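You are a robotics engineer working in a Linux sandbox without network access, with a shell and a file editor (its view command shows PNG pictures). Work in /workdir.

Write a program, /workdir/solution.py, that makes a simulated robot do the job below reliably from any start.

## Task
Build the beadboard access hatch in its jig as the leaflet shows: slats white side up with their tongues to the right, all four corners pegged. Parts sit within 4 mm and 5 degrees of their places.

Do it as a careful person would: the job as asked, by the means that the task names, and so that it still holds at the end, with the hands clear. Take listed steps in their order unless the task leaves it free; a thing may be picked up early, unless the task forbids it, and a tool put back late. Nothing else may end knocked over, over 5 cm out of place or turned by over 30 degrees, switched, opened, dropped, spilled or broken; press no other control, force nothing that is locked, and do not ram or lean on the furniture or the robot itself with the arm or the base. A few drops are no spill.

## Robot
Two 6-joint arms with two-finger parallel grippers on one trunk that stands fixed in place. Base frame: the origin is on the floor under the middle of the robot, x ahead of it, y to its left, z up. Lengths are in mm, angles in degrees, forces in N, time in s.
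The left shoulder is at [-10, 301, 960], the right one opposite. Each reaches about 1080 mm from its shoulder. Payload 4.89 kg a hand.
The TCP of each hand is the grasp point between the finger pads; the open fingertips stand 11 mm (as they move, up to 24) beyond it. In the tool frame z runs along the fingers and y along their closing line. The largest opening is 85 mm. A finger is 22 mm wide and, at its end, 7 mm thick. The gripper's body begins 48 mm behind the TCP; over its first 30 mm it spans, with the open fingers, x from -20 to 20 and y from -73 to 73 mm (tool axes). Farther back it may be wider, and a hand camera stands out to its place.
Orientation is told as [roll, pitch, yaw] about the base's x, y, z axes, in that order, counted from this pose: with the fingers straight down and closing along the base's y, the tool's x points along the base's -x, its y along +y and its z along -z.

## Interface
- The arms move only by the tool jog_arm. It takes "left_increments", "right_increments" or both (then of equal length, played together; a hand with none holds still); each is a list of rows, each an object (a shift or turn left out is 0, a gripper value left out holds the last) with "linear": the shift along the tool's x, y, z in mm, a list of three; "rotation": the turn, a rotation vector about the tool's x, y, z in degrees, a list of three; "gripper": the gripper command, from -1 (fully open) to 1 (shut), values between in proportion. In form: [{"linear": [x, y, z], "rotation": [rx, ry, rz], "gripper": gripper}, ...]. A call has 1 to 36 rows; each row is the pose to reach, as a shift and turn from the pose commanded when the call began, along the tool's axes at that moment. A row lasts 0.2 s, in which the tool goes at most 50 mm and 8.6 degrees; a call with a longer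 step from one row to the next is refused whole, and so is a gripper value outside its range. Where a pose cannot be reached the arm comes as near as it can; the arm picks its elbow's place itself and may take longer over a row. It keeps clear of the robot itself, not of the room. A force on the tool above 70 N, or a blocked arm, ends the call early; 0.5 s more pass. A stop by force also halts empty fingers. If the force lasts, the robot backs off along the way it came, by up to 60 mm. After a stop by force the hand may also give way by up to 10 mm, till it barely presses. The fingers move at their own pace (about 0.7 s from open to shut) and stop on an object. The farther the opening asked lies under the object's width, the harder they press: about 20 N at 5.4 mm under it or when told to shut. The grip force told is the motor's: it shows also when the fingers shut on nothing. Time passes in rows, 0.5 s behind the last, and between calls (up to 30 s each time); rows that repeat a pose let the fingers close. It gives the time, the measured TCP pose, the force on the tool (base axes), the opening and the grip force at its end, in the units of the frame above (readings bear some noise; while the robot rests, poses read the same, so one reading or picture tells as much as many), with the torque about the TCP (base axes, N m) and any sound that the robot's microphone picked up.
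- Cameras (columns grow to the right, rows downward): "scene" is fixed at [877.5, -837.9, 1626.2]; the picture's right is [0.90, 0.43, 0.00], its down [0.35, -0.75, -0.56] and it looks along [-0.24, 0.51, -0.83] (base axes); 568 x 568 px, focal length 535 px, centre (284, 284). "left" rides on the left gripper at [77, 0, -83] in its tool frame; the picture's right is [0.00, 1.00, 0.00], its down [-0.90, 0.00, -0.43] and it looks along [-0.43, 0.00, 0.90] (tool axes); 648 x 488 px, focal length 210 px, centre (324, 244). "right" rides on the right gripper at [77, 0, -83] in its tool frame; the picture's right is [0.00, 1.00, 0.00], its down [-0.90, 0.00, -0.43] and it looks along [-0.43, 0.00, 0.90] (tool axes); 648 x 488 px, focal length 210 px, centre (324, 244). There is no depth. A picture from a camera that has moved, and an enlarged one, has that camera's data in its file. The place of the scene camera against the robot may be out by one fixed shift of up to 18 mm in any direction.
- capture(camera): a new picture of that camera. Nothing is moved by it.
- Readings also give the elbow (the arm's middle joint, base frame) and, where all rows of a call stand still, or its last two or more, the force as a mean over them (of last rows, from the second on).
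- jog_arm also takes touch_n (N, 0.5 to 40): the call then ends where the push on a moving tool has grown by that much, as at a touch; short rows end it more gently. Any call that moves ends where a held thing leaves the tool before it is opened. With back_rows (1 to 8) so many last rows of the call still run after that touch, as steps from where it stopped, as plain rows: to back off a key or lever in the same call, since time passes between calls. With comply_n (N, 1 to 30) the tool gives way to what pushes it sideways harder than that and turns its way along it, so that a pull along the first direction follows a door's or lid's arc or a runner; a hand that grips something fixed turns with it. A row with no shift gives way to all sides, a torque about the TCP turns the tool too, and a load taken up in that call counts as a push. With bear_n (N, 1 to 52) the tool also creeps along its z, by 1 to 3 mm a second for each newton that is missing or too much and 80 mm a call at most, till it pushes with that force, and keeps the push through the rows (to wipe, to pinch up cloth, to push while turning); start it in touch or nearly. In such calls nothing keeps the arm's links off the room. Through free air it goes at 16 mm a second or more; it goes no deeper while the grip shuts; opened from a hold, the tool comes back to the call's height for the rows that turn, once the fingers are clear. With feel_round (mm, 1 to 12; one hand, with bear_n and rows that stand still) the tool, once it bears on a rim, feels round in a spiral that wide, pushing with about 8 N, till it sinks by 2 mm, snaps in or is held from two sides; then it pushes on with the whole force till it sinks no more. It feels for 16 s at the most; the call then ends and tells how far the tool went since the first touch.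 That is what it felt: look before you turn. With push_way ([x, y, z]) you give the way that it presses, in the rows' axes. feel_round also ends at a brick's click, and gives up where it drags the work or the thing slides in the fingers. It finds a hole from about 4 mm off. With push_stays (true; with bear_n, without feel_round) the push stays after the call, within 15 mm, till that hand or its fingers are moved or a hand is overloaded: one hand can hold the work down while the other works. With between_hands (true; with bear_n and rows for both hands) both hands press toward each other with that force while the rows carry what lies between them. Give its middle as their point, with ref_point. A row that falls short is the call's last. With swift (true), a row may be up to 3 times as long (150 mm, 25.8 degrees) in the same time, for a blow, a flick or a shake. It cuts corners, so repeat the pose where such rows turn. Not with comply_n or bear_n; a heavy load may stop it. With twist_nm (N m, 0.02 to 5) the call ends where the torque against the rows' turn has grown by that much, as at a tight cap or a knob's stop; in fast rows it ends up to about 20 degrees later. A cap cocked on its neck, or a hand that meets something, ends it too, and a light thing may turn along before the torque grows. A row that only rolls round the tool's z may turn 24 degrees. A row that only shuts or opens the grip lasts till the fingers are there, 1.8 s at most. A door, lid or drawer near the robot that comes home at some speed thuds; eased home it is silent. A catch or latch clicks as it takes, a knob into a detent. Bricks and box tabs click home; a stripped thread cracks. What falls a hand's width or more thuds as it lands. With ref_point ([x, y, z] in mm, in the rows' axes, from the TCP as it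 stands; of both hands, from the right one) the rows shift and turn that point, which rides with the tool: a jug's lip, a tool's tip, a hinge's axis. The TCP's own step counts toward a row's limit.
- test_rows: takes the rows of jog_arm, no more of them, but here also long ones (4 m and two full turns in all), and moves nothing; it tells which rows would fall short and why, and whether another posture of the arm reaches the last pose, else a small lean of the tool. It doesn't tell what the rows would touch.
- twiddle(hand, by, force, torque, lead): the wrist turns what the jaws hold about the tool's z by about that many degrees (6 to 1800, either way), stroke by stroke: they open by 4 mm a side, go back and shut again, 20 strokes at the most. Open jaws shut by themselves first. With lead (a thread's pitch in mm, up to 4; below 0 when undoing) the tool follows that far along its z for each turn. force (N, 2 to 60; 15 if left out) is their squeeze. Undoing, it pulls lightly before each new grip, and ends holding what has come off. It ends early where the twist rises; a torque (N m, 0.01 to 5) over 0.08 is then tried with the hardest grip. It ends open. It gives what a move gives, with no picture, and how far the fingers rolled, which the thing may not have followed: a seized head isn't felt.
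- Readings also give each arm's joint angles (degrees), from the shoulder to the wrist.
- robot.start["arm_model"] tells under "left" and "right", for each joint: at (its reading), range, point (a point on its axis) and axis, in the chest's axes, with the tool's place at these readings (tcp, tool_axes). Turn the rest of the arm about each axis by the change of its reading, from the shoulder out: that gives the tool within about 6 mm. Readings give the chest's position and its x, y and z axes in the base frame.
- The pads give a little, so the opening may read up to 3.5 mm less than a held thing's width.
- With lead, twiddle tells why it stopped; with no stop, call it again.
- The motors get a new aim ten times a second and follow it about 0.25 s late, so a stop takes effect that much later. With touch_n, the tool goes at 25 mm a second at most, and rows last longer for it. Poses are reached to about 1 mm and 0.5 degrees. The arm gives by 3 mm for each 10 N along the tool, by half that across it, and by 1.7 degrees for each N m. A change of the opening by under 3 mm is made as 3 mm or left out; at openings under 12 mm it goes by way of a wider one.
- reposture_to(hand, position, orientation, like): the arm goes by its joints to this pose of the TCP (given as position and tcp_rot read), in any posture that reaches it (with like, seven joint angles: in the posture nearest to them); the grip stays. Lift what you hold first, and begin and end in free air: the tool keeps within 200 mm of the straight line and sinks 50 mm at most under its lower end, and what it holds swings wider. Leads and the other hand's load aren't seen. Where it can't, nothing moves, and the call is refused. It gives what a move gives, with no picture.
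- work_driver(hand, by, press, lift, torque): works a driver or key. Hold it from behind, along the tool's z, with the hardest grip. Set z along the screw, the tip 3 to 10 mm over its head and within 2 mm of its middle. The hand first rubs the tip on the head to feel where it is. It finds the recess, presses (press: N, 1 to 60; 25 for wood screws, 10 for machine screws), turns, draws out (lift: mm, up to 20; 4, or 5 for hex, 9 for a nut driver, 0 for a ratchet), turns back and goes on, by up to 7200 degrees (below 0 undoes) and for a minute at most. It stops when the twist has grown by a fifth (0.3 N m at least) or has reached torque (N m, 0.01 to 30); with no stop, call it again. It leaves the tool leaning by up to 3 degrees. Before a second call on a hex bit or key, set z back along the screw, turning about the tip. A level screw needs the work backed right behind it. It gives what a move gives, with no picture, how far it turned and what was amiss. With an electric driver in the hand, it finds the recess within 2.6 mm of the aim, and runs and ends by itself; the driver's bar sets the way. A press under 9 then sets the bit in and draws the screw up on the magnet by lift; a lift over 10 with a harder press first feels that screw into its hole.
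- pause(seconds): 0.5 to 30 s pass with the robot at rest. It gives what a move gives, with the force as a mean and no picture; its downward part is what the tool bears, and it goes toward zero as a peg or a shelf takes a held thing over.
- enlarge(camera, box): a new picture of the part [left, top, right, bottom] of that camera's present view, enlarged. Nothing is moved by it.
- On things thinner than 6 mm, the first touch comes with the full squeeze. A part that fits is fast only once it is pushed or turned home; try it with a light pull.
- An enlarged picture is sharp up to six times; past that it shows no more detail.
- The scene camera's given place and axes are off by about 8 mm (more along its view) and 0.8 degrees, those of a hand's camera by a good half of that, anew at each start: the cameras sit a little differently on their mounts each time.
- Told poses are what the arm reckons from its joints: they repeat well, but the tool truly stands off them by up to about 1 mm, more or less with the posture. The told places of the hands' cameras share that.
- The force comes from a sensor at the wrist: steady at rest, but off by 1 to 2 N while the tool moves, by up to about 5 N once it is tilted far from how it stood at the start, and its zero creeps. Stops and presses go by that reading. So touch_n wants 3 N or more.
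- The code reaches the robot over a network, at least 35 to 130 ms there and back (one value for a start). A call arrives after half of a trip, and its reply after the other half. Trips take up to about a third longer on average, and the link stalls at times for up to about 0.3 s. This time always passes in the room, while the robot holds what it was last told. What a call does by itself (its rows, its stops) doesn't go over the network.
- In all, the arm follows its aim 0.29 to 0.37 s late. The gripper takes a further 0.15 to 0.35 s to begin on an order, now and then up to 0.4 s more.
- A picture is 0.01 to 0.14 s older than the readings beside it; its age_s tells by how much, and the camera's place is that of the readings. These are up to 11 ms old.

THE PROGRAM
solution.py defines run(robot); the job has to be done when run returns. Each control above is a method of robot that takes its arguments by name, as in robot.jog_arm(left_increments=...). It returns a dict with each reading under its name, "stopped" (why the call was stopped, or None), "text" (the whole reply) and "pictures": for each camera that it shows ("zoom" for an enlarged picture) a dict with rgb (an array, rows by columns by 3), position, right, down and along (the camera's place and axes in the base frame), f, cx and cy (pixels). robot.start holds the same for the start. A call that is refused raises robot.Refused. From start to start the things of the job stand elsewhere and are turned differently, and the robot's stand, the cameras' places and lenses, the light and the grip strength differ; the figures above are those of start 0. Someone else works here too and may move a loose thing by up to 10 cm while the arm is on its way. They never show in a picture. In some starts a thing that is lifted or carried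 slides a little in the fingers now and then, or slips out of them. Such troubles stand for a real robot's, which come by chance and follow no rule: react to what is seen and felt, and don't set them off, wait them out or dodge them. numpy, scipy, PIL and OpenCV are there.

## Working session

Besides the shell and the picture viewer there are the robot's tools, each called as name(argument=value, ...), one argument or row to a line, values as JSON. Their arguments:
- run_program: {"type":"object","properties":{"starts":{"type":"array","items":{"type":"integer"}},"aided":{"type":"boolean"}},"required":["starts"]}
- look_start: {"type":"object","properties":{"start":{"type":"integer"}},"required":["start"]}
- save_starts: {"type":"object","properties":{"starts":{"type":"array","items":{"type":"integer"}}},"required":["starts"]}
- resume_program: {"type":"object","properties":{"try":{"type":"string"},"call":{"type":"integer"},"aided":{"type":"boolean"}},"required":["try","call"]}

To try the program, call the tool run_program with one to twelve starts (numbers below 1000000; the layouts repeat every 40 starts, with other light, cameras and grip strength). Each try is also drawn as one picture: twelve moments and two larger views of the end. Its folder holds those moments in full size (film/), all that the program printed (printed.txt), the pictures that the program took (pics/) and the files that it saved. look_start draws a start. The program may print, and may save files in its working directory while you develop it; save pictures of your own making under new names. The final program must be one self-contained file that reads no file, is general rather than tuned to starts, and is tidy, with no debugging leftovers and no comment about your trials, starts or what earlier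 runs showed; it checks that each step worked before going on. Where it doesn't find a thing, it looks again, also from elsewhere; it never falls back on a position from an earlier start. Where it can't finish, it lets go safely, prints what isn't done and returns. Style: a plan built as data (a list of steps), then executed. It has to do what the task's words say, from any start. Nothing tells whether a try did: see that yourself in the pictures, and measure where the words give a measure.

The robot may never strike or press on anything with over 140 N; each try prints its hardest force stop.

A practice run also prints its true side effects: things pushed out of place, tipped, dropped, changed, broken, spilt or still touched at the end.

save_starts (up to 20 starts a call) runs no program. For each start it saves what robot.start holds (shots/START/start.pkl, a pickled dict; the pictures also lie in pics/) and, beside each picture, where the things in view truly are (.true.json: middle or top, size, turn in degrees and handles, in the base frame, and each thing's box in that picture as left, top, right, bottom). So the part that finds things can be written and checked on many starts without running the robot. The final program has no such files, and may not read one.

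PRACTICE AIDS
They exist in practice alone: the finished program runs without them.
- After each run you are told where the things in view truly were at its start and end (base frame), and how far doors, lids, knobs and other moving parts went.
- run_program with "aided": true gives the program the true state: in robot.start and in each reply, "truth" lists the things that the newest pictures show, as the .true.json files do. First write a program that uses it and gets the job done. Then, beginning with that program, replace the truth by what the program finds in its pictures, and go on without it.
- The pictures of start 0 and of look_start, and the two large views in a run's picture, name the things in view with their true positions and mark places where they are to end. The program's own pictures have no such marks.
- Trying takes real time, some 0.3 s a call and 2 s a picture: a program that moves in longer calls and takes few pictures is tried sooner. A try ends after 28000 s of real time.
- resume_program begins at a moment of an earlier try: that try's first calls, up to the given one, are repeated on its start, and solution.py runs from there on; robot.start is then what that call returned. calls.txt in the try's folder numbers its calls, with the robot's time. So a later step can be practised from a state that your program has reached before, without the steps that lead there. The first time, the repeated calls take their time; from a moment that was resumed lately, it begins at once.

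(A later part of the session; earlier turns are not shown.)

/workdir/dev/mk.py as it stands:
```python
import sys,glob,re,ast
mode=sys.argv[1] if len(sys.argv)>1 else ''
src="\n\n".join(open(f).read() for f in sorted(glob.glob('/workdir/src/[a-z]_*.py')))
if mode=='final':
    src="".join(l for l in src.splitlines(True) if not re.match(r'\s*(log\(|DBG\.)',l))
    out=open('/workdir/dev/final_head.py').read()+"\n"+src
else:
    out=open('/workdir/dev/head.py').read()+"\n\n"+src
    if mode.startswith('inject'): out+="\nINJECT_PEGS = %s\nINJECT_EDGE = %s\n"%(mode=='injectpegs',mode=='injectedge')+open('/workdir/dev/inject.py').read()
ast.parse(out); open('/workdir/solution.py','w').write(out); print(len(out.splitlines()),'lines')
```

```bash
cd /workdir; wc -l src/*.py; cat dev/build.sh; cat dev/ed.py; cat dev/final_head.py
```

```text
   77 src/a_geometry.py
  151 src/b_arm.py
  261 src/c_view.py
  328 src/d_things.py
  129 src/e_grips.py
  269 src/f_hand.py
  547 src/g_job.py
 1762 total
#!/bin/bash
# dev/build.sh [final]
cd /workdir; python3 dev/mk.py $1
def sub(path, a, b, count=1):
    path='/workdir/src/'+path; s=open(path).read(); assert a in s, (path,a); open(path,'w').write(s.replace(a,b,count))
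def between(path, a, b, new):
    path='/workdir/src/'+path; s=open(path).read(); i=s.index(a); j=s.index(b,i) if b else len(s); open(path,'w').write(s[:i]+new+s[j:])
"""Builds the beadboard access hatch in its jig.

The right arm does the work, and its camera finds and checks everything; the left arm only moves out of the way.
PLAN, at the end, lists the steps.
"""
import copy
import itertools
from collections import namedtuple

import cv2
import numpy as np
from numpy.lib.stride_tricks import sliding_window_view
from scipy.spatial.transform import Rotation
```

```bash
cd /workdir; cat src/d_things.py
```

```text
# ---------------------------------------------------------------- the things
# The jig's frame: the origin is on its floor at the middle of the left fence's inner face;
# x is the leaflet's right, y runs toward the leaflet.

BENCH, BATTEN_TOP, PLATE_TOP, FENCE_TOP, HATCH_TOP = -12.0, -2.0, 7.0, 10.0, 24.0
BENCH_EDGE = -232.0
FENCE_Y, FENCE_END, PLATE_X, PLATE_Y, BASE_END, BASE_Y = 110.5, 197.0, (46.3, 204.0), 63.7, 295.0, 128.0


def jig_outline():
    def chamfered(top):
        return [(0, top - 1), (-1, top), (0, 1)]

    outline = Outline()
    left, right = PLATE_X
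    outline.polygon([(left, -PLATE_Y), (right, -PLATE_Y), (right, PLATE_Y), (left, PLATE_Y)], chamfered(PLATE_TOP), BLUE)
    for a, b in (((0, 8 - FENCE_Y), (0, FENCE_Y - 8)), ((FENCE_END, -FENCE_Y), (8, -FENCE_Y)),
                 ((8, FENCE_Y), (FENCE_END, FENCE_Y))):
        outline.line(a, b, chamfered(FENCE_TOP), BLUE)
    for a, b in ((2 - BASE_Y, -FENCE_Y), (FENCE_Y, BASE_Y - 2)):
        outline.line((FENCE_END, a), (FENCE_END, b), chamfered(FENCE_TOP), BLUE, 2.0)
    rim = [(FENCE_END + 8, -BASE_Y), (BASE_END, -BASE_Y), (BASE_END, BASE_Y), (FENCE_END + 8, BASE_Y)]
    for a, b in zip(rim, rim[1:]):
        outline.line(a, b, [(0, -1), (-1, 0), (0, -11)], -BLUE)
    for centre in box_corners((-9.6, 185.0), (-119.0, 119.0), (10.3,)):
        outline.hole(centre, 3.35, BLUE)
    return outline.done()


JIG = jig_outline()


class Shape:
    """A kind of board. Its frame: the origin under its middle, x along it, the groove or tongue at -y."""

    def __init__(self, name, size, outline, marks, clear_mark, grip_height, bodies=()):
        self.name, self.size, self.outline = name, size, outline.done()
        self.silhouette = Silhouette(bodies, BRIGHT, 110) if bodies else None  # for when its sides are bright, too
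        self.marks, self.clear_mark = np.array(marks, float), clear_mark
        self.grip_height = grip_height

    def box(self, pose, margin=0.0):
        x, y, z = self.size
        return apply(pose, box_corners((-x / 2 - margin, x / 2 + margin), (-y / 2 - margin, y / 2 + margin),
                                       (0, z + margin)))

    def middle(self, pose):
        return apply(pose, (0, 0, self.size[2] / 2))

    def width(self, pose):
        """Its width between the fingers: a board that stands on edge is held by its faces."""
        return self.size[2 if on_edge(pose) else 1]

    def rolled(self, pose, angle):
        """The pose turned about the board's long axis."""
        return pose @ shift(z=self.size[2] / 2) @ turn(x=angle) @ shift(z=-self.size[2] / 2)

    def marked(self, view, pose, slack=0.0):
        """How much darker the thing's holes or bead lines, sought within `slack`, are than the places opposite."""
        contrasts = [0.0]
        for aside in np.arange(-slack, slack + 0.1, 0.5):
            (dark, seen), (light, also) = (view.colours(apply(pose @ shift(y=aside), self.marks[:, k])) for k in (0, 1))
            if (seen & also).any():
                contrasts.append(1 - dark[seen & also].sum() / light[seen & also].sum())
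        return max(contrasts)

    def brightness(self, view, pose, xs, ys, share=50):
        """A percentile of the brightness at a grid of places level with the thing's top; nan if none is in sight."""
        colours, seen = view.colours(apply(pose, box_corners(xs, ys, self.size[2:])))
        return np.percentile(colours[seen].mean(1), share) if seen.any() else np.nan

    def beside(self, view, pose):
        """The brightness beyond each of the two long edges."""
        xs = np.linspace(-0.35, 0.35, 12) * self.size[0]
        return [self.brightness(view, pose, xs, (28 * side, 33 * side)) for side in (-1, 1)]

    def shows(self, view, pose, support):
        """Whether a fit is to be believed. Where part of the outline is missing, marks and a bright face make up for it."""
        half = self.size[0] / 2
        face = self.brightness(view, pose, np.linspace(-0.7, 0.7, 12) * half, (-4, 4, 12), 15)
        ends = [self.brightness(view, pose, (end * (half + 7), end * (half + 12)), range(-15, 16, 6)) for end in (-1, 1)]
        marks = min(self.marked(view, pose, 2.0) / self.clear_mark, 1.0)
        log("    shows", self.name, support, float(marks), float(face / np.fmin(*self.beside(view, pose))), float(face / np.fmax(*ends)))
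        stands_out = face > 1.45 * np.fmin(*self.beside(view, pose)) and (marks == 1 or face > 1.15 * np.fmax(*ends))
        likely = support + marks / 10 > 0.9 or support + marks / 4 > 0.85 and stands_out
        return support > 0.9 or likely and view.frames(self.box(pose, -6.0))


def stile_shape():
    outline = Outline().polygon([(-110, -22.5), (110, -22.5), (110, 22.5), (-110, 22.5)], [(0, 24)])
    holes = [(x, -9.5, 24) for x in (-91.5, 91.5)]
    for hole in holes:
        outline.hole(np.array(hole), 4.2)
    bodies = [box_corners((-110, 110), (-22.5, 22.5), (0, 24))]
    return Shape("stile", (220, 45, 24), outline, [(hole, np.add(hole, (0, 19, 0))) for hole in holes], 0.45, 13.0, bodies)


def rail_shape():
    body, tenon = [(0, 24)], [(0, 17)]
    outline = Outline().line((-80, -22.5), (80, -22.5), body).line((80, 22.5), (-80, 22.5), body)
    outline.line((80, -14.5), (105, -14.5), tenon).line((105, 22.5), (80, 22.5), tenon)
    outline.line((-105, -14.5), (-80, -14.5), tenon).line((-80, 22.5), (-105, 22.5), tenon)
    tip = [(0, 16), (-1, 17)]
    outline.line((106, -14.5), (106, 22.5), tip, spacing=3.0).line((-106, 22.5), (-106, -14.5), tip, spacing=3.0)
    outline.line((80, -22.5), (80, -14.5), body).line((-80, -14.5), (-80, -22.5), body)
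    holes = [(x, 4, 17) for x in (-93, 93)]
    for hole in holes:
        outline.hole(np.array(hole), 4.3)
    bodies = [box_corners((-80, 80), (-22.5, 22.5), (0, 24)), box_corners((-106, 106), (-14.5, 22.4), (7, 17))]
    return Shape("rail", (212, 45, 24), outline, [(hole, np.add(hole, (0, -12, 0))) for hole in holes], 0.45, 13.0, bodies)


def slat_shape():
    end = [(0, 10)]
    outline = Outline().line((-72.5, -23.5), (72.5, -23.5), [(0, 6.3), (-5.8, 10)])
    outline.line((72.5, 23.5), (-72.5, 23.5), [(0, 9.2), (-0.8, 10)])
    outline.line((72.5, -17), (72.5, 23), end, spacing=2.0).line((-72.5, 23), (-72.5, -17), end, spacing=2.0)
    beads = [((x, -y, 10), (x, y, 10)) for x in range(-60, 61, 6) for y in (9.5, 15.5, 18.5)]
    return Shape("slat", (145, 47, 10), outline, beads, 0.1, 1.5)


def block_shape():
    outline = Outline().polygon([(-85, -15), (85, -15), (85, 15), (-85, 15)], [(0, 17)])
    screws = [((x, 0, 17), (x, 10, 17)) for x in (-76, 76)]
    return Shape("peg block", (170, 30, 17), outline, screws, 0.3, 0.0)


STILE, RAIL, SLAT, BLOCK = stile_shape(), rail_shape(), slat_shape(), block_shape()
HOLE = Outline().hole(np.zeros(3), 4.2, count=40).done()


def like(shape):
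    """The shapes that this one could be taken for, itself among them."""
    return [STILE, RAIL] if shape in (STILE, RAIL) else [shape]


def rings(*sections):
    angles = np.linspace(0, 2 * np.pi, 32, endpoint=False)
    return np.array([[r * np.cos(a), r * np.sin(a), z] for r, z in sections for a in angles])


class Peg(Silhouette):
    """A peg. Its frame: the origin in the middle of its head, z from the tip to the head."""
    name, tip, top = "peg", -26.0, 8.0
    head, shank = rings((7.5, -4), (7.5, 4), (5.5, top)), rings((4, -4), (4, tip + 1.5), (2.8, tip))

    def __init__(self):
        super().__init__((self.head, self.shank), RED, 36, 0.02)

    def box(self, pose, margin=0.0):
        side = (-7.5 - margin, 7.5 + margin)
        return apply(pose, box_corners(side, side, (self.tip - margin, self.top + margin)))

    def overlap(self, view, blob, pose):
        """How well the silhouette covers a patch of the picture, from 0 to 1."""
        drawn = np.zeros(blob.shape, np.uint8)
        for _, pixels in self.hulls(view, pose):
            cv2.fillConvexPoly(drawn, np.round(pixels - 0.5).clip(-9999, 9999).astype(np.int32), 1)
        drawn = (drawn > 0) & (view.clear > 0)
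        return (drawn & blob).sum() / max(1, (drawn | blob).sum())


PEG = Peg()


# ---------------------------------------------------------------- finding things in a picture

def jig_in(view, z):
    """The jig's pose, told by its blue plate and fences with the brown floor between them."""
    def pattern(mean):
        blue = [mean((-70, 70), (-55, 55)), mean((-140, -126), (-120, 120)),
                mean((-125, 70), (-126, -111)), mean((-125, 70), (111, 126))]
        floor = [mean((-118, -85), (-100, 100)), mean((-110, 70), (-104, -70)),
                 mean((-110, 70), (70, 104)), mean((90, 160), (-120, 120))]
        return np.mean(blue, 0) + np.min(blue, 0) - np.mean(floor, 0) - np.max(floor, 0)

    layer = (view.rgb @ BLUE / (view.rgb @ BRIGHT + 20)).clip(-0.4, 0.4)
    found = [refine(JIG, [view], pose @ shift(x=-125), (15, 15, 10, 0.5, 0.5, 4), (16, 10, 6, 4))
             for pose in best_places(view, layer, z, pattern, range(0, 360, 6), anywhere, (60, 60), 3)]
    pose, support = max(found, key=lambda f: f[1], default=(None, 0.0))
    return levelled(pose) if support > 0.55 else None


Reading = namedtuple("Reading", "shape pose support merit")


def read_board(view, shapes, rough, spread=(8, 5, 3, 3, 3, 5), reaches=(9, 5, 3, 2)):
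    """Which of these shapes lies about there, and which way round; None if none does.

    A middling fit is begun anew from poses shifted, raised and tilted from it, as long as that betters it.
    """
    def read_from(start):
        found = []
        for shape, yaw in itertools.product(shapes, (0, 180)):
            for outline in filter(None, (shape.outline, shape.silhouette)):
                if outline is shape.outline and shape.silhouette and slope(start) > 45:
                    continue
                pose, support = refine(outline, [view], start @ turn(z=yaw), spread, reaches)
                marks = shape.marked(view, pose, 2.0) / shape.clear_mark
                found.append((support + marks - yaw / 4000, Reading(shape, pose, support, support + min(marks, 1.0) / 4)))
                if support > 0.85:
                    break
        return max(found, key=lambda f: f[0])[1]

    best = read_from(rough)
    for _ in range(4):
        shape, pose, support, merit = best
        if not 0.15 < support < 0.9:
            break
        ray = (pose - view.camera)[:3, 3] / (view.camera - pose)[2, 3]
        starts = [start for way in (-1, 1) for start in (pose @ shift(x=14 * way), pose @ turn(y=9 * way),
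                                                         shape.rolled(pose, 15 * way), shift(*10 * way * ray) @ pose)]
        if shape.silhouette:
            starts += [shape.rolled(shift(*-10 * ray) @ pose, angle) for angle in (-90, 90)]
        other = max(map(read_from, starts), key=lambda reading: reading.merit)
        if other.merit < merit + 0.04:
            break
        best = other
    return best if best.shape.shows(view, best.pose, best.support) else None


def hole_pairs(view, z):
    """Rough poses of bars whose top is at about this height, told by two dark holes with bright wood between them."""
    scale = view.f / (view.camera[2, 3] - z)
    grey = cv2.GaussianBlur(view.rgb @ BRIGHT, (0, 0), 0.8) + 1
    closed = cv2.morphologyEx(grey, cv2.MORPH_CLOSE, np.ones((int(14 * scale) | 1,) * 2))
    _, _, stats, middles = cv2.connectedComponentsWithStats(((grey < 0.55 * closed) * view.clear).astype(np.uint8))
    holes = [view.on_level(middle + 0.5, z) for middle, (_, _, width, height, area) in zip(middles, stats)
             if 12 < area / scale ** 2 < 110 and area > 0.4 * max(width, height) ** 2]
    poses = []
    for a, b in itertools.permutations(holes, 2):
        if abs(np.linalg.norm(b - a) - 184) < 14:
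            colours, seen = view.colours(a + np.linspace(0.1, 0.9, 30)[:, None] * (b - a))
            if seen.all() and np.percentile(colours.mean(1), 10) > 0.8 * np.percentile(colours.mean(1), 90):
                poses.append(shift(*(a + b) / 2) @ turn(z=np.degrees(np.arctan2(*(b - a)[1::-1]))) @ shift(y=7))
    return poses


def boards_in(searches, shapes, allowed):
    """Readings of the boards of these like-sized shapes at allowed places; a search is a view and a level."""
    half, side, height = np.multiply(shapes[0].size, (0.5, 0.5, 1))

    def pattern(mean):
        inner = (5 - side, side - 5)
        board = np.min([mean((a * half, b * half), inner) for a, b in ((-0.95, -0.5), (-0.5, 0.5), (0.5, 0.95))], 0)
        sides = [mean((-half, half), ys) for ys in ((-side - 11, -side - 2), (side + 2, side + 11))]
        ends = [mean(xs, inner) for xs in ((-half - 16, -half - 2), (half + 2, half + 16))]
        return board - (2 * np.max(sides, 0) + np.sum(sides, 0) + 2 * np.fmax(*ends)) / 6

    readings, found = [], []
    for rank, (view, level) in enumerate(searches):
        layer = view.rgb.min(2) if SLAT in shapes else view.rgb @ BRIGHT
        roughs = best_places(view, layer, level + height, pattern, range(0, 180, 4), allowed, (half, 28), 7)
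        if level == HATCH_TOP and STILE in shapes:
            roughs += [pose for pose in hole_pairs(view, level + height) if allowed(*pose[:2, 3])][:12]
        for rough in roughs:
            reading = read_board(view, shapes, raised(rough, -height))
            if reading:
                readings.append(reading._replace(merit=reading.merit - 0.05 * rank))
    for reading in sorted(readings, key=lambda reading: -reading.merit):
        pixel = view.project(reading.pose[:3, 3])
        if allowed(*reading.pose[:2, 3]) and all(
                np.linalg.norm(view.on_level(pixel, other.pose[2, 3]) - other.pose[:3, 3]) > 25 for other in found):
            found.append(reading)
    return found


def taken_for(view, reading, shape, pose):
    """Whether a reading is but that of a known thing: its face covers no more of the picture than this does."""
    half = np.divide(reading.shape.size, 2)
    face = box_corners(np.linspace(-0.9, 0.9, 10) * half[0], np.linspace(-0.7, 0.7, 4) * half[1], reading.shape.size[2:])
    hull = cv2.convexHull(view.project(shape.box(pose, 1.0)).astype(np.float32))
    return np.mean([cv2.pointPolygonTest(hull, pixel, False) > 0
                    for pixel in view.project(apply(reading.pose, face)).tolist()]) > 0.7


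def redness(colours):
    return np.log((colours[..., 0] + 8) / (colours[..., 1] + 8))


def floor_redness(views, jig):
    """How red the jig's brown floor looks in this light; the pegs are redder."""
    points = apply(jig, box_corners(range(215, 290, 10), range(-110, 111, 10), (0,)))
    return np.median(np.concatenate([redness(colours[seen]) for colours, seen in (v.colours(points) for v in views)]))


def peg_patches(view, floor):
    """Patches of the pegs' colour and size, as (mask, middle pixel)."""
    red = redness(cv2.GaussianBlur(view.rgb, (0, 0), max(0.8, view.f / 500))) > floor + 0.07
    count, labels, stats, middles = cv2.connectedComponentsWithStats((red * view.clear).astype(np.uint8))
    patches = []
    for k in range(1, count):
        depth = apply(inverse(view.camera), view.on_level(middles[k], 5.0))[2]
        if 45 < stats[k, cv2.CC_STAT_AREA] * (depth / view.f) ** 2 < 900:
            patches.append((labels == k, middles[k] + 0.5))
    return patches


def meeting_point(views, pixels):
    """The point nearest to the rays of these pixels."""
    A, b = np.zeros((3, 3)), np.zeros(3)
    for view, pixel in zip(views, pixels):
        ray = view.on_level(pixel, 0.0) - view.camera[:3, 3]
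        across = np.eye(3) - np.outer(ray, ray) / (ray @ ray)
        A, b = A + across, b + across @ view.camera[:3, 3]
    return np.linalg.solve(A, b)


def read_peg(views, near, floor):
    """The pose of the peg that these close views show near a point, or None."""
    patches = [min(peg_patches(view, floor), key=lambda p: np.linalg.norm(p[1] - view.project(near)), default=None)
               for view in views]
    if any(patch is None for patch in patches):
        return None
    middle = meeting_point(views, [pixel for _, pixel in patches])

    def overlap(pose):
        return np.mean([PEG.overlap(view, mask, pose) for view, (mask, _) in zip(views, patches)])

    attitudes = [(0, 0), (0, 180), *((yaw, tilt) for tilt in (25, 55, 85, 120) for yaw in range(0, 360, 24))]
    guesses = [shift(*middle) @ turn(z=yaw) @ turn(y=tilt) @ shift(z=4) for yaw, tilt in attitudes]
    fits = [refine(PEG, views, guess, (5, 5, 5, 25, 25, 0), (5, 4, 3, 2, 1.2))[0]
            for guess in sorted(guesses, key=overlap)[-4:]]
    pose = max(fits, key=lambda pose: overlap(pose) - 0.05 * (pose[2, 2] < -0.5))
    log("  peg read", pose[:3, 3], "axis", pose[:3, 2], "overlap", overlap(pose))
    if overlap(pose) < 0.6:
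        return None
    return shift(*pose[:3, 3]) if pose[2, 2] > np.cos(np.radians(18)) else pose
```

```bash
cd /workdir; cat src/g_job.py
```

```text
# ---------------------------------------------------------------- the job

Part = namedtuple("Part", "name shape pose")
Corner = namedtuple("Corner", "name stile hole")

LEFT_STILE = Part("left stile", STILE, shift(22.5) @ turn(z=90))
RIGHT_STILE = Part("right stile", STILE, shift(227.5) @ turn(z=-90))
RAILS = [Part("near rail", RAIL, shift(125, -87.5) @ turn(z=180)), Part("far rail", RAIL, shift(125, 87.5))]
SLATS = [Part(f"{rank} slat", SLAT, shift(60.5 + 42.2 * n, 0, PLATE_TOP) @ turn(z=90))
         for n, rank in enumerate(("first", "second", "third", "fourth"))]
CORNERS = [Corner("far left corner", LEFT_STILE, (32, 91.5, HATCH_TOP)),
           Corner("far right corner", RIGHT_STILE, (218, 91.5, HATCH_TOP)),
           Corner("near left corner", LEFT_STILE, (32, -91.5, HATCH_TOP)),
           Corner("near right corner", RIGHT_STILE, (218, -91.5, HATCH_TOP))]

BAR_VIEWS = [hand_at(-150, -20, 280), hand_at(-260, -20, 260, 180), hand_at(-180, -100, 200), hand_at(-180, 60, 200),
             hand_at(120, -40, 260)]
SLAT_VIEWS = [hand_at(300, -30, 190, 180, 25), hand_at(290, -140, 150, 180, 25), hand_at(300, 40, 150, 180, 25),
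              hand_at(120, -40, 260, 180)]
PEG_VIEWS = [hand_at(170, -130, 190, 90), hand_at(-10, -50, 190, 90), hand_at(330, -60, 190, 90),
             hand_at(150, 60, 230, 90), hand_at(-180, -60, 220, 90)]
HATCH_VIEWS = [hand_at(125, 35, 170, 90), hand_at(110, 0, 200, 60)]


def on_bench(x, y):
    return within(x, y, (-450, 640), (-260, 175)) & ~within(x, y, (-100, 640), (145, 175))


def on_hatch(x, y):
    return within(x, y, (0, 250), (-110, 110))


def in_the_way(pose):
    """Whether a thing lies on the jig or in front of it."""
    return bool(within(*pose[:2, 3], (-40, 320), (-260, 175)))


def engaged(part, pose):
    """Whether a board has begun to slide into this part's place, so that lifting it would lift the rest."""
    x, y, z = (pose - part.pose)[:3, 3]
    way = 222 - part.pose[0, 3] if part.shape is SLAT else 23
    return -4 < x < way and abs(y) < 6 and abs(z) < 4 and apart(pose, part.pose)[1] < 8


class Job:
    """The steps of the job. A step that raises Trouble can be begun anew after `recover`."""

    def __init__(self, robot):
        self.robot, self.hand = robot, Hand(robot)
        self.arm = self.hand.arm
        self.mishaps = Trouble, ValueError, robot.Refused
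        self.built = {}       # the parts that are in their places, by name, as (shape, pose)
        self.vacated = []     # where boards lay flat, as (shape, pose): room to set things down
        self.setbacks = 0     # how often the present step has gone wrong
        self.tried = []       # the places of things reached for in vain
        self.left_at = None   # where the fingers lost or put down a thing that is yet to be built in
        self.released = None  # the pose in which they let go of the part that is yet to be seated
        self.stuck = set()    # the corners whose holes have a peg in them
        self.blocks = []      # the block in which pegs may stand, if there is one, as (shape, pose)

    def attempt(self, title, step, details):
        """Carries a step out, with a few fresh beginnings; tells whether it worked."""
        for self.setbacks in range(8):
            try:
                step(self, *details)
                return True
            except self.mishaps as trouble:
                print(f"Trouble with '{title}': {trouble}")
                log("  TROUBLE", str(trouble)[:160], self.arm.pose[:3, 3], self.arm.gap)
                self.recover()
        return False

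    def recover(self):
        """Leaves the hand empty and in free air."""
        hand = self.hand
        for _ in range(3):
            try:
                if hand.holds():
                    self.set_aside()
                elif hand.load is not None:
                    self.left_at, hand.load = hand.carried, None
                self.arm.fly(hand.aloft(self.arm.aim))
                return
            except self.mishaps as trouble:
                print("Trouble with freeing the hand:", trouble)

    def get_ready(self):
        other = Arm(self.robot, "left")
        other.fly(at_height(other.aim, max(1100.0, other.aim[2, 3])), hand_at(300, 520, 1150))
        self.hand.find_jig()
        view = self.hand.look(PEG_VIEWS[0])
        pegs = [view.on_level(pixel, 8.0) for _, pixel in peg_patches(view, self.hand.floor_red)]
        bare = view.without(box_corners((-13, 13), (-13, 13), (-12, 20)) + peg for peg in pegs)
        blocks = boards_in([(bare, BENCH)], [BLOCK], lambda x, y: within(x, y, (0, 250), (-250, -135)))
        self.blocks = [(BLOCK, at_height(levelled(block.pose), BENCH)) for block in blocks[:1]]
        log("  block", [six(pose) for _, pose in self.blocks])

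    def stand_clear(self):
        if self.hand.holds():
            self.arm.touches(at_height(self.arm.aim, BENCH), 4.0, 4.0)
            self.hand.let_go(self.arm.gap + 9)
        self.arm.move(raised(self.arm.aim, 40))

    # ------------------------------------------------------------ finding and fetching

    def known(self):
        """What is built, and the block for the pegs, as (shape, pose)."""
        return [*self.built.values(), *self.blocks]

    def obstacles(self):
        return FIXTURES + [solid_of(shape, pose) for shape, pose in self.known()]

    def unbuilt(self, view):
        return view.without(shape.box(pose, 1.0) for shape, pose in self.known())

    def views(self, poses):
        """Views from these poses, or from as near as the arm gets; after a mishap, first of where the thing was left."""
        if self.left_at is not None:
            x, y = self.left_at[:2, 3]
            poses = [hand_at(x, y + 50, 190, 90), hand_at(x + 50, y, 190), *poses]
        for pose in poses:
            near = [T for T in (shift(y=-back) @ pose for back in (0, 40, 80)) if self.arm.reaches(T)]
            if near:
                yield self.hand.look(near[0])

    def tries_at(self, point):
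        return sum(np.linalg.norm((point - earlier)[:2]) < 12 for earlier in self.tried)

    def loose_boards(self, view, shape):
        """The boards like this shape in a view. After a setback they are also sought on the jig and on the hatch."""
        searches = [(self.unbuilt(view), BATTEN_TOP if shape is SLAT else BENCH)]
        if self.setbacks:
            holes = [hole for kind, pose in self.built.values() if kind in like(STILE) for hole in apply(pose, kind.marks[:, 0])]
            plugged = view.without(hole + box_corners((-6, 6), (-6, 6), (0,)) for hole in holes)
            searches += [(self.unbuilt(view), FENCE_TOP), (plugged, HATCH_TOP)]
        boards = [(board.shape, board.pose) for board in boards_in(searches, like(shape), on_bench)
                  if not any(taken_for(view, board, *known) for known in self.known())]
        log("  seen", [(kind.name, *pose[:3, 3].round().tolist(), round(heading(pose)), round(slope(pose))) for kind, pose in boards])
        return boards

    def choose_board(self, shape, yaw):
        """The loose board of this shape that is best to take: its pose and the obstacles round it.

        A board that the fingers have lost comes first, as it may lie in the way.
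        """
        options = []
        for view in self.views(SLAT_VIEWS if shape is SLAT else BAR_VIEWS):
            boards = self.loose_boards(view, shape)
            for pose in (pose for kind, pose in boards if kind is shape):
                others = [board for board in boards if board[1] is not pose]
                obstacles = self.obstacles() + [solid_of(*other) for other in others]
                if self.hand.within_reach(shape, pose):
                    merit = best_grip(shape, pose, yaw, obstacles)[0]
                else:
                    merit = -1 - 12 * any(within(*(other - pose)[:2, 3], (-150, 150), (-300, 0)) for _, other in others)
                merit += 12 * in_the_way(pose) - 5 * self.tries_at(pose[:3, 3]) - pose[1, 3] / 500
                if self.left_at is not None and np.linalg.norm((pose - self.left_at)[:2, 3]) > 130:
                    merit -= 8
                options.append((merit, pose, obstacles))
            if any(merit > -3 for merit, _, _ in options):
                break
        if not options:
            raise Trouble(f"no loose {shape.name} was found")
        return max(options, key=lambda option: option[0])[1:]

    def lying_at(self, place):
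        """The poses in which the load may be let go so that it comes to lie at this place, the best first."""
        hand = self.hand
        if hand.load is PEG:  # as nearly lying as may be, with its head toward the robot
            attitudes = [hand_at(0, 0, 0, yaw, lean) @ hand.held for lean in range(0, 46, 15) for yaw in (90, -90, 0, 180)]
            attitudes.sort(key=lambda T: round(T[1, 2] - T[2, 2] / 8, 1))
            poses = [shift(*(place - T)[:3, 3]) @ T for T in attitudes[:1]]
        elif on_edge(hand.carried):  # tipped so far that it falls flat
            poses = [hand.load.rolled(place @ shift(y=8 * side), roll(hand.carried) + 50 * side) for side in (1, -1)]
        else:
            poses = [place @ turn(x=roll(hand.carried))]
        return [raised(pose, place[2, 3] - hand.load.box(pose)[:, 2].min()) for pose in poses]

    def set_aside(self):
        """Puts what the fingers hold down where a board has lain; gives its pose there."""
        hand, shape = self.hand, self.hand.load
        places = [pose for kind, pose in self.vacated[::-1] if kind is not SLAT or shape is SLAT]
        if shape is PEG:
            places.sort(key=lambda place: place[1, 3])
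        for place in places + [shift(260) @ turn(z=90)] * (RIGHT_STILE.name not in self.built):
            place = place @ turn(z=180 * (abs(heading(inverse(place) @ hand.carried)) > 90))
            for pose in self.lying_at(place):
                tool = pose @ inverse(hand.held)
                if clearance(tool, 24, [LEAFLET]) > 0 and self.arm.reaches(hand.aloft(tool)) and hand.put_down(pose):
                    self.left_at = pose
                    return pose if shape is PEG else place
        raise Trouble(f"there is no room to put the {shape.name} down")

    def fetch(self, part, yaw):
        """Takes a loose board with the hand at this yaw to it. One that lies awkwardly is first laid down elsewhere."""
        hand, shape = self.hand, part.shape
        for _ in range(5):
            pose, obstacles = self.choose_board(shape, yaw)
            if engaged(part, pose):
                self.released = pose
                raise Trouble(f"the {part.name} is in its grooves already")
            if not hand.within_reach(shape, pose):
                hand.draw_nearer(shape, pose)
                self.left_at = None
                continue
            direct = hand.gets_at(shape, pose, yaw)
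            self.tried.append(pose[:3, 3])
            pose = hand.take_board(shape, pose, yaw if direct else yaw + 180, obstacles, self.tries_at(pose[:3, 3]) > 1)
            self.tried.pop()
            self.left_at = None
            if direct and abs(roll(pose)) < 6:
                if slope(pose) < 2.5 and pose[2, 3] < BATTEN_TOP + 2 and not in_the_way(pose):
                    self.vacated.append((shape, pose))
                return
            self.set_aside()
        raise Trouble(f"the {shape.name} cannot be taken as it lies")

    def bring(self, part, place, yaw):
        """Fetches a board for this part and holds it over a place, with the hand at this yaw."""
        hand = self.hand
        self.fetch(part, round(yaw - heading(place)) % 360)
        hand.see_board()
        hand.travel(at_height(place, 33) @ inverse(hand.held))
        hand.see_board()

    # ------------------------------------------------------------ building

    def lower(self, place, above, force):
        """Lowers the board to the jig's floor; where it catches, it is tried a little aside."""
        hand, arm = self.hand, self.arm
        if hand.carried[2, 3] > above + 5 and arm.touches(at_height(place, above) @ inverse(hand.held), 8.0, 4.0):
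            self.set_aside()
            self.left_at = place
            raise Trouble("something lies in the way in the jig")
        for _ in range(6):
            arm.line_up(at_height(place, above) @ inverse(hand.held))
            arm.touches(at_height(place, -6) @ inverse(hand.held), force)
            log("  lowered", hand.carried[:3, 3] - [*place[:2, 3], 0], heading(inverse(place) @ hand.carried), arm.force, arm.moment)
            if abs(hand.carried[2, 3]) < 1.2 and hand.holds():
                return
            hand.see_board()
            caught = hand.carried
            log("  caught", caught[:3, 3] - [*place[:2, 3], 0], "pitch", np.degrees(caught[2, 0]))
            if hand.load.box(caught)[:, 2].max() < hand.load.size[2] + 2.5 or arm.pose[2, 3] < tip_length(arm.gap) + 1:
                return
            if abs(caught[2, 0]) > 0.02:
                place = place @ shift(x=-0.8 * np.sign(caught[2, 0]))
            else:
                inward = np.sign(apply(inverse(place), (125, 0, 0))[1])
                place = place @ shift(y=0.7 * (inward if caught[2, 3] > PLATE_TOP + 1 else -inward))
            arm.move(raised(arm.aim, 10))
        raise Jammed(f"the {hand.load.name} does not go down into the jig")

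    def slide(self, way, force):
        """Slides the board till it meets something; gives its pose then."""
        self.arm.touches(shift(*way) @ self.arm.aim, force)
        log("  slid", np.array(way), bool(self.arm.stopped), self.hand.carried[:3, 3], heading(self.hand.carried), self.arm.force, self.arm.moment)
        return self.hand.carried

    def leave(self):
        self.released, self.left_at = self.hand.carried, None
        self.hand.let_go(self.hand.load.size[1] + 7)

    def middle(self):
        """The y midway between the two rails."""
        return np.mean([self.built[rail.name][1][1, 3] for rail in RAILS])

    def lay_stile(self, part):
        place = shift(0.3) @ part.pose
        self.bring(part, place, 90)
        self.lower(place, 13, 10.0)
        self.arm.move(raised(self.arm.aim, 1))
        self.slide((-6, 0, 0), 5.0)
        self.leave()

    def slide_rail(self, part):
        side = np.sign(part.pose[1, 3])
        place = shift(31, -0.4 * side) @ part.pose
        self.bring(part, place, 0)
        self.lower(place, 13, 10.0)
        self.arm.move(raised(self.arm.aim, 0.3))
        self.slide((0, 6 * side, 0), 8.0)
        for aside, up in ((0, 0), (-0.6, 0.4), (0.6, -0.4), (1.2, 0)):
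            start = self.arm.aim
            if self.slide((-42, 0, 0), 8.0)[0, 3] < part.pose[0, 3] + 5:
                break
            self.arm.move(shift(0, aside * side, up) @ start)
        self.leave()

    def slide_slat(self, part):
        hand, arm = self.hand, self.arm
        place = shift(238.5, self.middle()) @ turn(z=90)
        self.bring(part, place, 90)
        self.lower(place, 20, 5.0)
        tips = apply(inverse(hand.held), (0, 0, tip_length(arm.gap)))[2]
        if not 0.6 < tips < 3.5 or slope(hand.held) > 2:
            hand.regrip(SLAT.grip_height)
            self.lower(place, 4, 5.0)
        floor = arm.pose[2, 3]
        for up in (0, -0.7, 0.7, 0, -1.3, 1.3):
            start = at_height(place @ inverse(hand.held), floor + PLATE_TOP + up)
            arm.line_up(start)
            log("  level", arm.pose[2, 3] - floor - PLATE_TOP, hand.carried[1, 3])
            if self.slide((part.pose[0, 3] + 18 - place[0, 3], 0, 0), 10.0)[0, 3] < 215:
                return self.leave()
            arm.move(start)
        raise Jammed("the slat does not enter the rails' grooves")

    def slide_stile(self, part):
        hand, arm = self.hand, self.arm
        place = shift(30, self.middle()) @ part.pose
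        self.bring(part, place, 90)
        self.lower(place, 20, 10.0)
        hand.regrip(18.3)
        floor = arm.aim[2, 3]
        arm.line_up(at_height(place @ inverse(hand.held), floor))
        log("  lined", hand.carried[:3, 3], heading(hand.carried))
        for force in (12.0, 12.0, 15.0, 20.0):
            beyond = shift(-12, (arm.aim @ hand.held)[1, 3]) @ part.pose
            arm.touches(at_height(beyond @ inverse(hand.held), floor), force)
            log("  slid on", hand.carried[:3, 3], heading(hand.carried), arm.force, arm.moment)
            if hand.carried[0, 3] < part.pose[0, 3] + 5:
                break
            # One end has caught on its tenon. The other one leads and is in already: it finds the way.
            leading = np.sign(heading(inverse(place) @ hand.carried))
            eased = shift(*hand.carried[:2, 3] + [2.5, 0]) @ turn(z=heading(place))
            arm.move(at_height(eased @ inverse(hand.held), floor))
            self.slide((0, 3 * leading, 0), 5.0)
        self.leave()

    def see_in_jig(self, part):
        """The pose of the part that was let go in the jig."""
        shape, home = part.shape, part.pose
        there = shift(self.released[0, 3] - home[0, 3]) @ home
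        guesses = [there, shift(-5) @ there, shift(5) @ there, at_height(levelled(self.released), home[2, 3]), home]
        end = shape.box(there)[:, 0].max()
        for tool in (hand_at(end - 15, 0.45 * home[1, 3] + 35, 105, 90), hand_at(end - 40, 0.45 * home[1, 3] + 10, 140, 90)):
            view = self.hand.look(tool)
            view = view if part is RIGHT_STILE else self.unbuilt(view)
            fits = [refine(shape.outline, [view], guess, (3, 3, 0, 0, 0, 1), (5, 3, 2, 1.5)) for guess in guesses]
            pose, support = max(fits, key=lambda found: found[1] + shape.marked(view, found[0]))
            log("  check", (pose - home)[:3, 3], heading(inverse(home) @ pose), support, shape.marked(view, pose))
            if support > 0.4 and shape.marked(view, pose) > 0.5 * shape.clear_mark:
                return pose
        self.released, self.left_at = None, home
        raise Trouble(f"the {part.name} is not seen in the jig")

    def spread_rails(self):
        """Pushes the rails that are built in out against their fences."""
        for side in (np.sign(rail.pose[1, 3]) for rail in RAILS if rail.name in self.built):
            self.hand.push((185, 47 * side, 19.5), (0, 12 * side, 0), 5.0)

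    def square_up(self):
        """Pushes the rails that are built in home and against their fences."""
        for rail in RAILS:
            if rail.name in self.built:
                self.hand.push((252, rail.pose[1, 3], PLATE_TOP + 1.5), (-20, 0, 0), 12.0)
        self.spread_rails()

    def build_in(self, put_in, part):
        """Puts a board in, then pushes it home to the left till it is seen to lie in its place."""
        if self.released is None:
            try:
                put_in(self, part)
            except Jammed:
                self.recover()
                self.square_up()
                raise
        home = part.pose
        half = np.ptp(part.shape.box(home)[:, 0]) / 2
        for force in (12.0, 20.0, 30.0, None):
            pose = self.see_in_jig(part)
            short = pose[0, 3] - home[0, 3]
            distance, angle = apart(pose, home)
            if distance < 3 and angle < 2 and (short < 1.3 or force is None):
                self.built[part.name], self.released = (part.shape, pose), None
                return
            if force:
                if short > 5 and (part is RIGHT_STILE or force > 12):
                    self.spread_rails()
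                end = self.hand.push((pose[0, 3] + half + 13, home[1, 3], PLATE_TOP + 1.5), (-short - 20, 0, 0), force)
                self.released = shift(end[0] - half - 6 - pose[0, 3]) @ pose
        raise Trouble(f"the {part.name} does not go home")

    # ------------------------------------------------------------ pegging

    def loose_pegs(self):
        """Rough places of the loose pegs, the best to take first."""
        options = []
        for view in self.views(PEG_VIEWS):
            seated = [view.project(pose[:3, 3]) for shape, pose in self.built.values() if shape is PEG]
            pixels = [pixel for _, pixel in peg_patches(view, self.hand.floor_red)
                      if all(np.linalg.norm(pixel - other) > 10 for other in seated)]
            levels = [HATCH_TOP + 8 if on_hatch(*view.on_level(pixel, HATCH_TOP)[:2]) else 8.0 for pixel in pixels]
            places = [place for place in map(view.on_level, pixels, levels) if on_bench(*place[:2])]
            log("  pegs", np.array(places).round().tolist())
            options += [p for p in places if all(np.linalg.norm(p - other) > 12 for other in options)]
            if any(not self.tries_at(place) for place in options):
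                break
        if not options:
            raise Trouble("no loose peg was found")
        return sorted(options, key=lambda place: (self.tries_at(place), abs(place[0] - 170)))

    def fetch_peg(self, hole):
        """Takes a loose peg for this hole by its head; one that lies awkwardly is first moved to the open bench."""
        hand = self.hand
        near, *others = self.loose_pegs()
        self.tried.append(near)
        self.left_at = None
        obstacles = self.obstacles() + [solid((-10, 10), (-10, 10), (-20, 16), shift(*place)) for place in others]
        for _ in range(2):
            pose = hand.find_peg(near)
            tool, opening, room = roomiest(head_grips(pose, hand.slant_at(*hole[:2])), obstacles)
            log("  grip plan", room, opening, tool is not None and six(tool @ FINGERS_DOWN))
            direct = room > 0.8 and self.arm.reaches(tool)
            if not direct:
                tool, opening, room = roomiest(rough_grips(pose), obstacles)
                log("  rough plan", room, opening, six(tool @ FINGERS_DOWN))
            hand.travel(raised(tool, 26), opening)
            hand.take(PEG, pose, tool, opening, SHUT)
            if direct:
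                return
            near = self.set_aside()[:3, 3]
        raise Trouble("the peg cannot be gripped by its head")

    def set_peg(self, hole):
        """Sticks the held peg into the hole and lets go; gives where the hole was seen."""
        hand, arm = self.hand, self.arm

        def ease(yaw):
            tool = upright(hand.held, hole - [0, 0, 8], yaw)
            return arm.reaches(raised(tool, 21)), min(clearance(tool, 24, self.obstacles()), 4.0)

        yaw = max((90, 45, 135, 0, 180, -45, -90), key=ease)
        felt = False
        for aside in ((0, 0), (0, 0), (1.3, 0), (-1.3, 0), (0, 1.3), (0, -1.3)):
            hand.travel(upright(hand.held, hole + [0, 0, 13], yaw))
            view = hand.close_up(hole + [0, 0, 17], 32)
            hand.see_peg(view, felt)
            beside = view.without(apply(hand.carried, points) for points in (PEG.shank, PEG.head))
            seen, support = refine(HOLE, [beside], shift(*hole), (2, 2, 0, 0, 0, 0), (3, 3, 2, 1.2))
            log("  hole", seen[:3, 3] - hole, support, yaw)
            if support > 0.7:
                hole = seen[:3, 3]
            tool = upright(hand.held, hole + [*aside, 0], yaw)
            arm.line_up(tool, (0, 1), (0, 0, 1), (3.0, 4.0, 5.0, 2.5))
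            log("  at", apply(hand.carried, [0, 0, PEG.tip]) - hole, hand.carried[:3, 2])
            deepest = min(19.0, apply(tool, hand_points(15))[:, 2].min() - HATCH_TOP - 1.5)
            arm.touches(at_height(arm.aim, tool[2, 3] - deepest), 12.0, 1.5)
            tip = apply(hand.carried, [0, 0, PEG.tip]) - hole
            log("  sunk", tip, deepest, arm.force, bool(arm.stopped))
            sunk = tip[2] < -5.5
            if not sunk:
                arm.jog([arm.aim] * 2, bear_n=12, feel_round=3, push_way=(-arm.aim[2, :3]).tolist())
                tip = apply(hand.carried, [0, 0, PEG.tip]) - hole
                sunk = arm.stopped and tip[2] < -5.5
                log("  felt", tip, arm.force, arm.stopped)
            if sunk and hand.holds():
                self.left_at = None
                hand.let_go(24)
                return hole
            hand.held, felt = hand.held @ shift(z=-tip[2]), True
        raise Trouble("the peg does not go into its hole")

    def close_joint(self, hole):
        """Brings the holes of stile and tenon into line: pushes the joint shut and its two ends flush."""
        side = np.sign(hole[1])
        self.hand.push((272, 68 * side, FENCE_TOP + 1.5), (-32, 0, 0), 20.0)
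        self.hand.push((hole[0], 130 * side, FENCE_TOP + 1.5), (0, -18 * side, 0), 8.0)

    def press_peg(self, hole):
        """Presses the peg in this hole home; tells whether it was found there."""
        hand, arm = self.hand, self.arm
        top = hand.pointing(hole + [0, 0, 4 + PEG.top], 5.5)
        for force in (10.0, 20.0, 30.0, 40.0, 10.0):
            hand.travel(raised(top, 26), SHUT)
            touched = arm.touches(raised(top, -8 - force / 2), force, 1.5)
            proud = arm.pose[2, 3] - top[2, 3]
            log("  pressed", force, proud, arm.force, bool(arm.stopped))
            arm.move(raised(top, 26))
            if not touched or not -5 < proud < 19:
                return False
            if proud < 0.7:
                return True
            if force in (10.0, 30.0):
                self.close_joint(hole)
        raise Trouble("the peg does not go home")

    def heads_at(self, holes, tolerance):
        """Where the heads of the pegs in these holes are seen, or None if one is missing."""
        for tool in HATCH_VIEWS:
            view = self.hand.look(tool, SHUT)
            heads = [view.on_level(pixel, HATCH_TOP + 4) for _, pixel in peg_patches(view, self.hand.floor_red)]
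            heads = np.array([*heads, (np.inf,) * 3])
            misses = np.linalg.norm((heads - np.array(holes)[:, None])[..., :2], axis=2)
            log("  heads", (heads[misses.argmin(1)] - holes)[:, :2].ravel())
            if misses.min(1).max() < tolerance:
                return heads[misses.argmin(1)]
        return None

    def peg_corner(self, corner):
        hole = apply(self.built[corner.stile.name][1] @ inverse(corner.stile.pose), corner.hole)
        if corner.name not in self.stuck:
            self.fetch_peg(hole)
            hole = self.set_peg(hole)
            self.stuck.add(corner.name)
        if not self.press_peg(hole) or self.heads_at([hole], 7.0) is None:
            self.stuck.remove(corner.name)
            self.left_at = shift(*hole)
            raise Trouble("the peg is not in its hole")
        self.built[corner.name] = PEG, shift(*hole) @ shift(z=4)

    def inspect(self):
        """The four heads show how the hatch lies; if pegging has shifted it, it is pushed back to the left fence."""
        holes = np.array([corner.hole for corner in CORNERS])
        for _ in range(3):
            heads = self.heads_at(holes, 12.0)
            if heads is None:
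                raise Trouble("not all four pegs are seen in their corners")
            misses = (heads - holes)[:, :2]
            if misses[:, 0].mean() < 1.5 and np.linalg.norm(misses, axis=1).max() < 4:
                return
            self.hand.push((275, 0, PLATE_TOP + 1.5), (-35, 0, 0), 15.0)
        raise Trouble("the hatch does not lie in its place")


PLAN = [
    ("find the jig", Job.get_ready),
    ("lay the left stile into the jig", Job.build_in, Job.lay_stile, LEFT_STILE),
    *[(f"slide the {rail.name} into the left stile", Job.build_in, Job.slide_rail, rail) for rail in RAILS],
    *[(f"slide the {slat.name} into the grooves", Job.build_in, Job.slide_slat, slat) for slat in SLATS],
    ("spread the rails to the fences", Job.spread_rails),
    ("slide the right stile onto the tenons", Job.build_in, Job.slide_stile, RIGHT_STILE),
    *[(f"peg the {corner.name}", Job.peg_corner, corner) for corner in CORNERS],
    ("look the hatch over", Job.inspect),
]


def run(robot):
    job = Job(robot)
    for number, (title, step, *details) in enumerate(PLAN):
        log("==", title)
        if not job.attempt(title, step, details):
            print("Not done:", "; ".join(title for title, *_ in PLAN[number:]))
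            break
    job.stand_clear()
    DBG.save(job)
```

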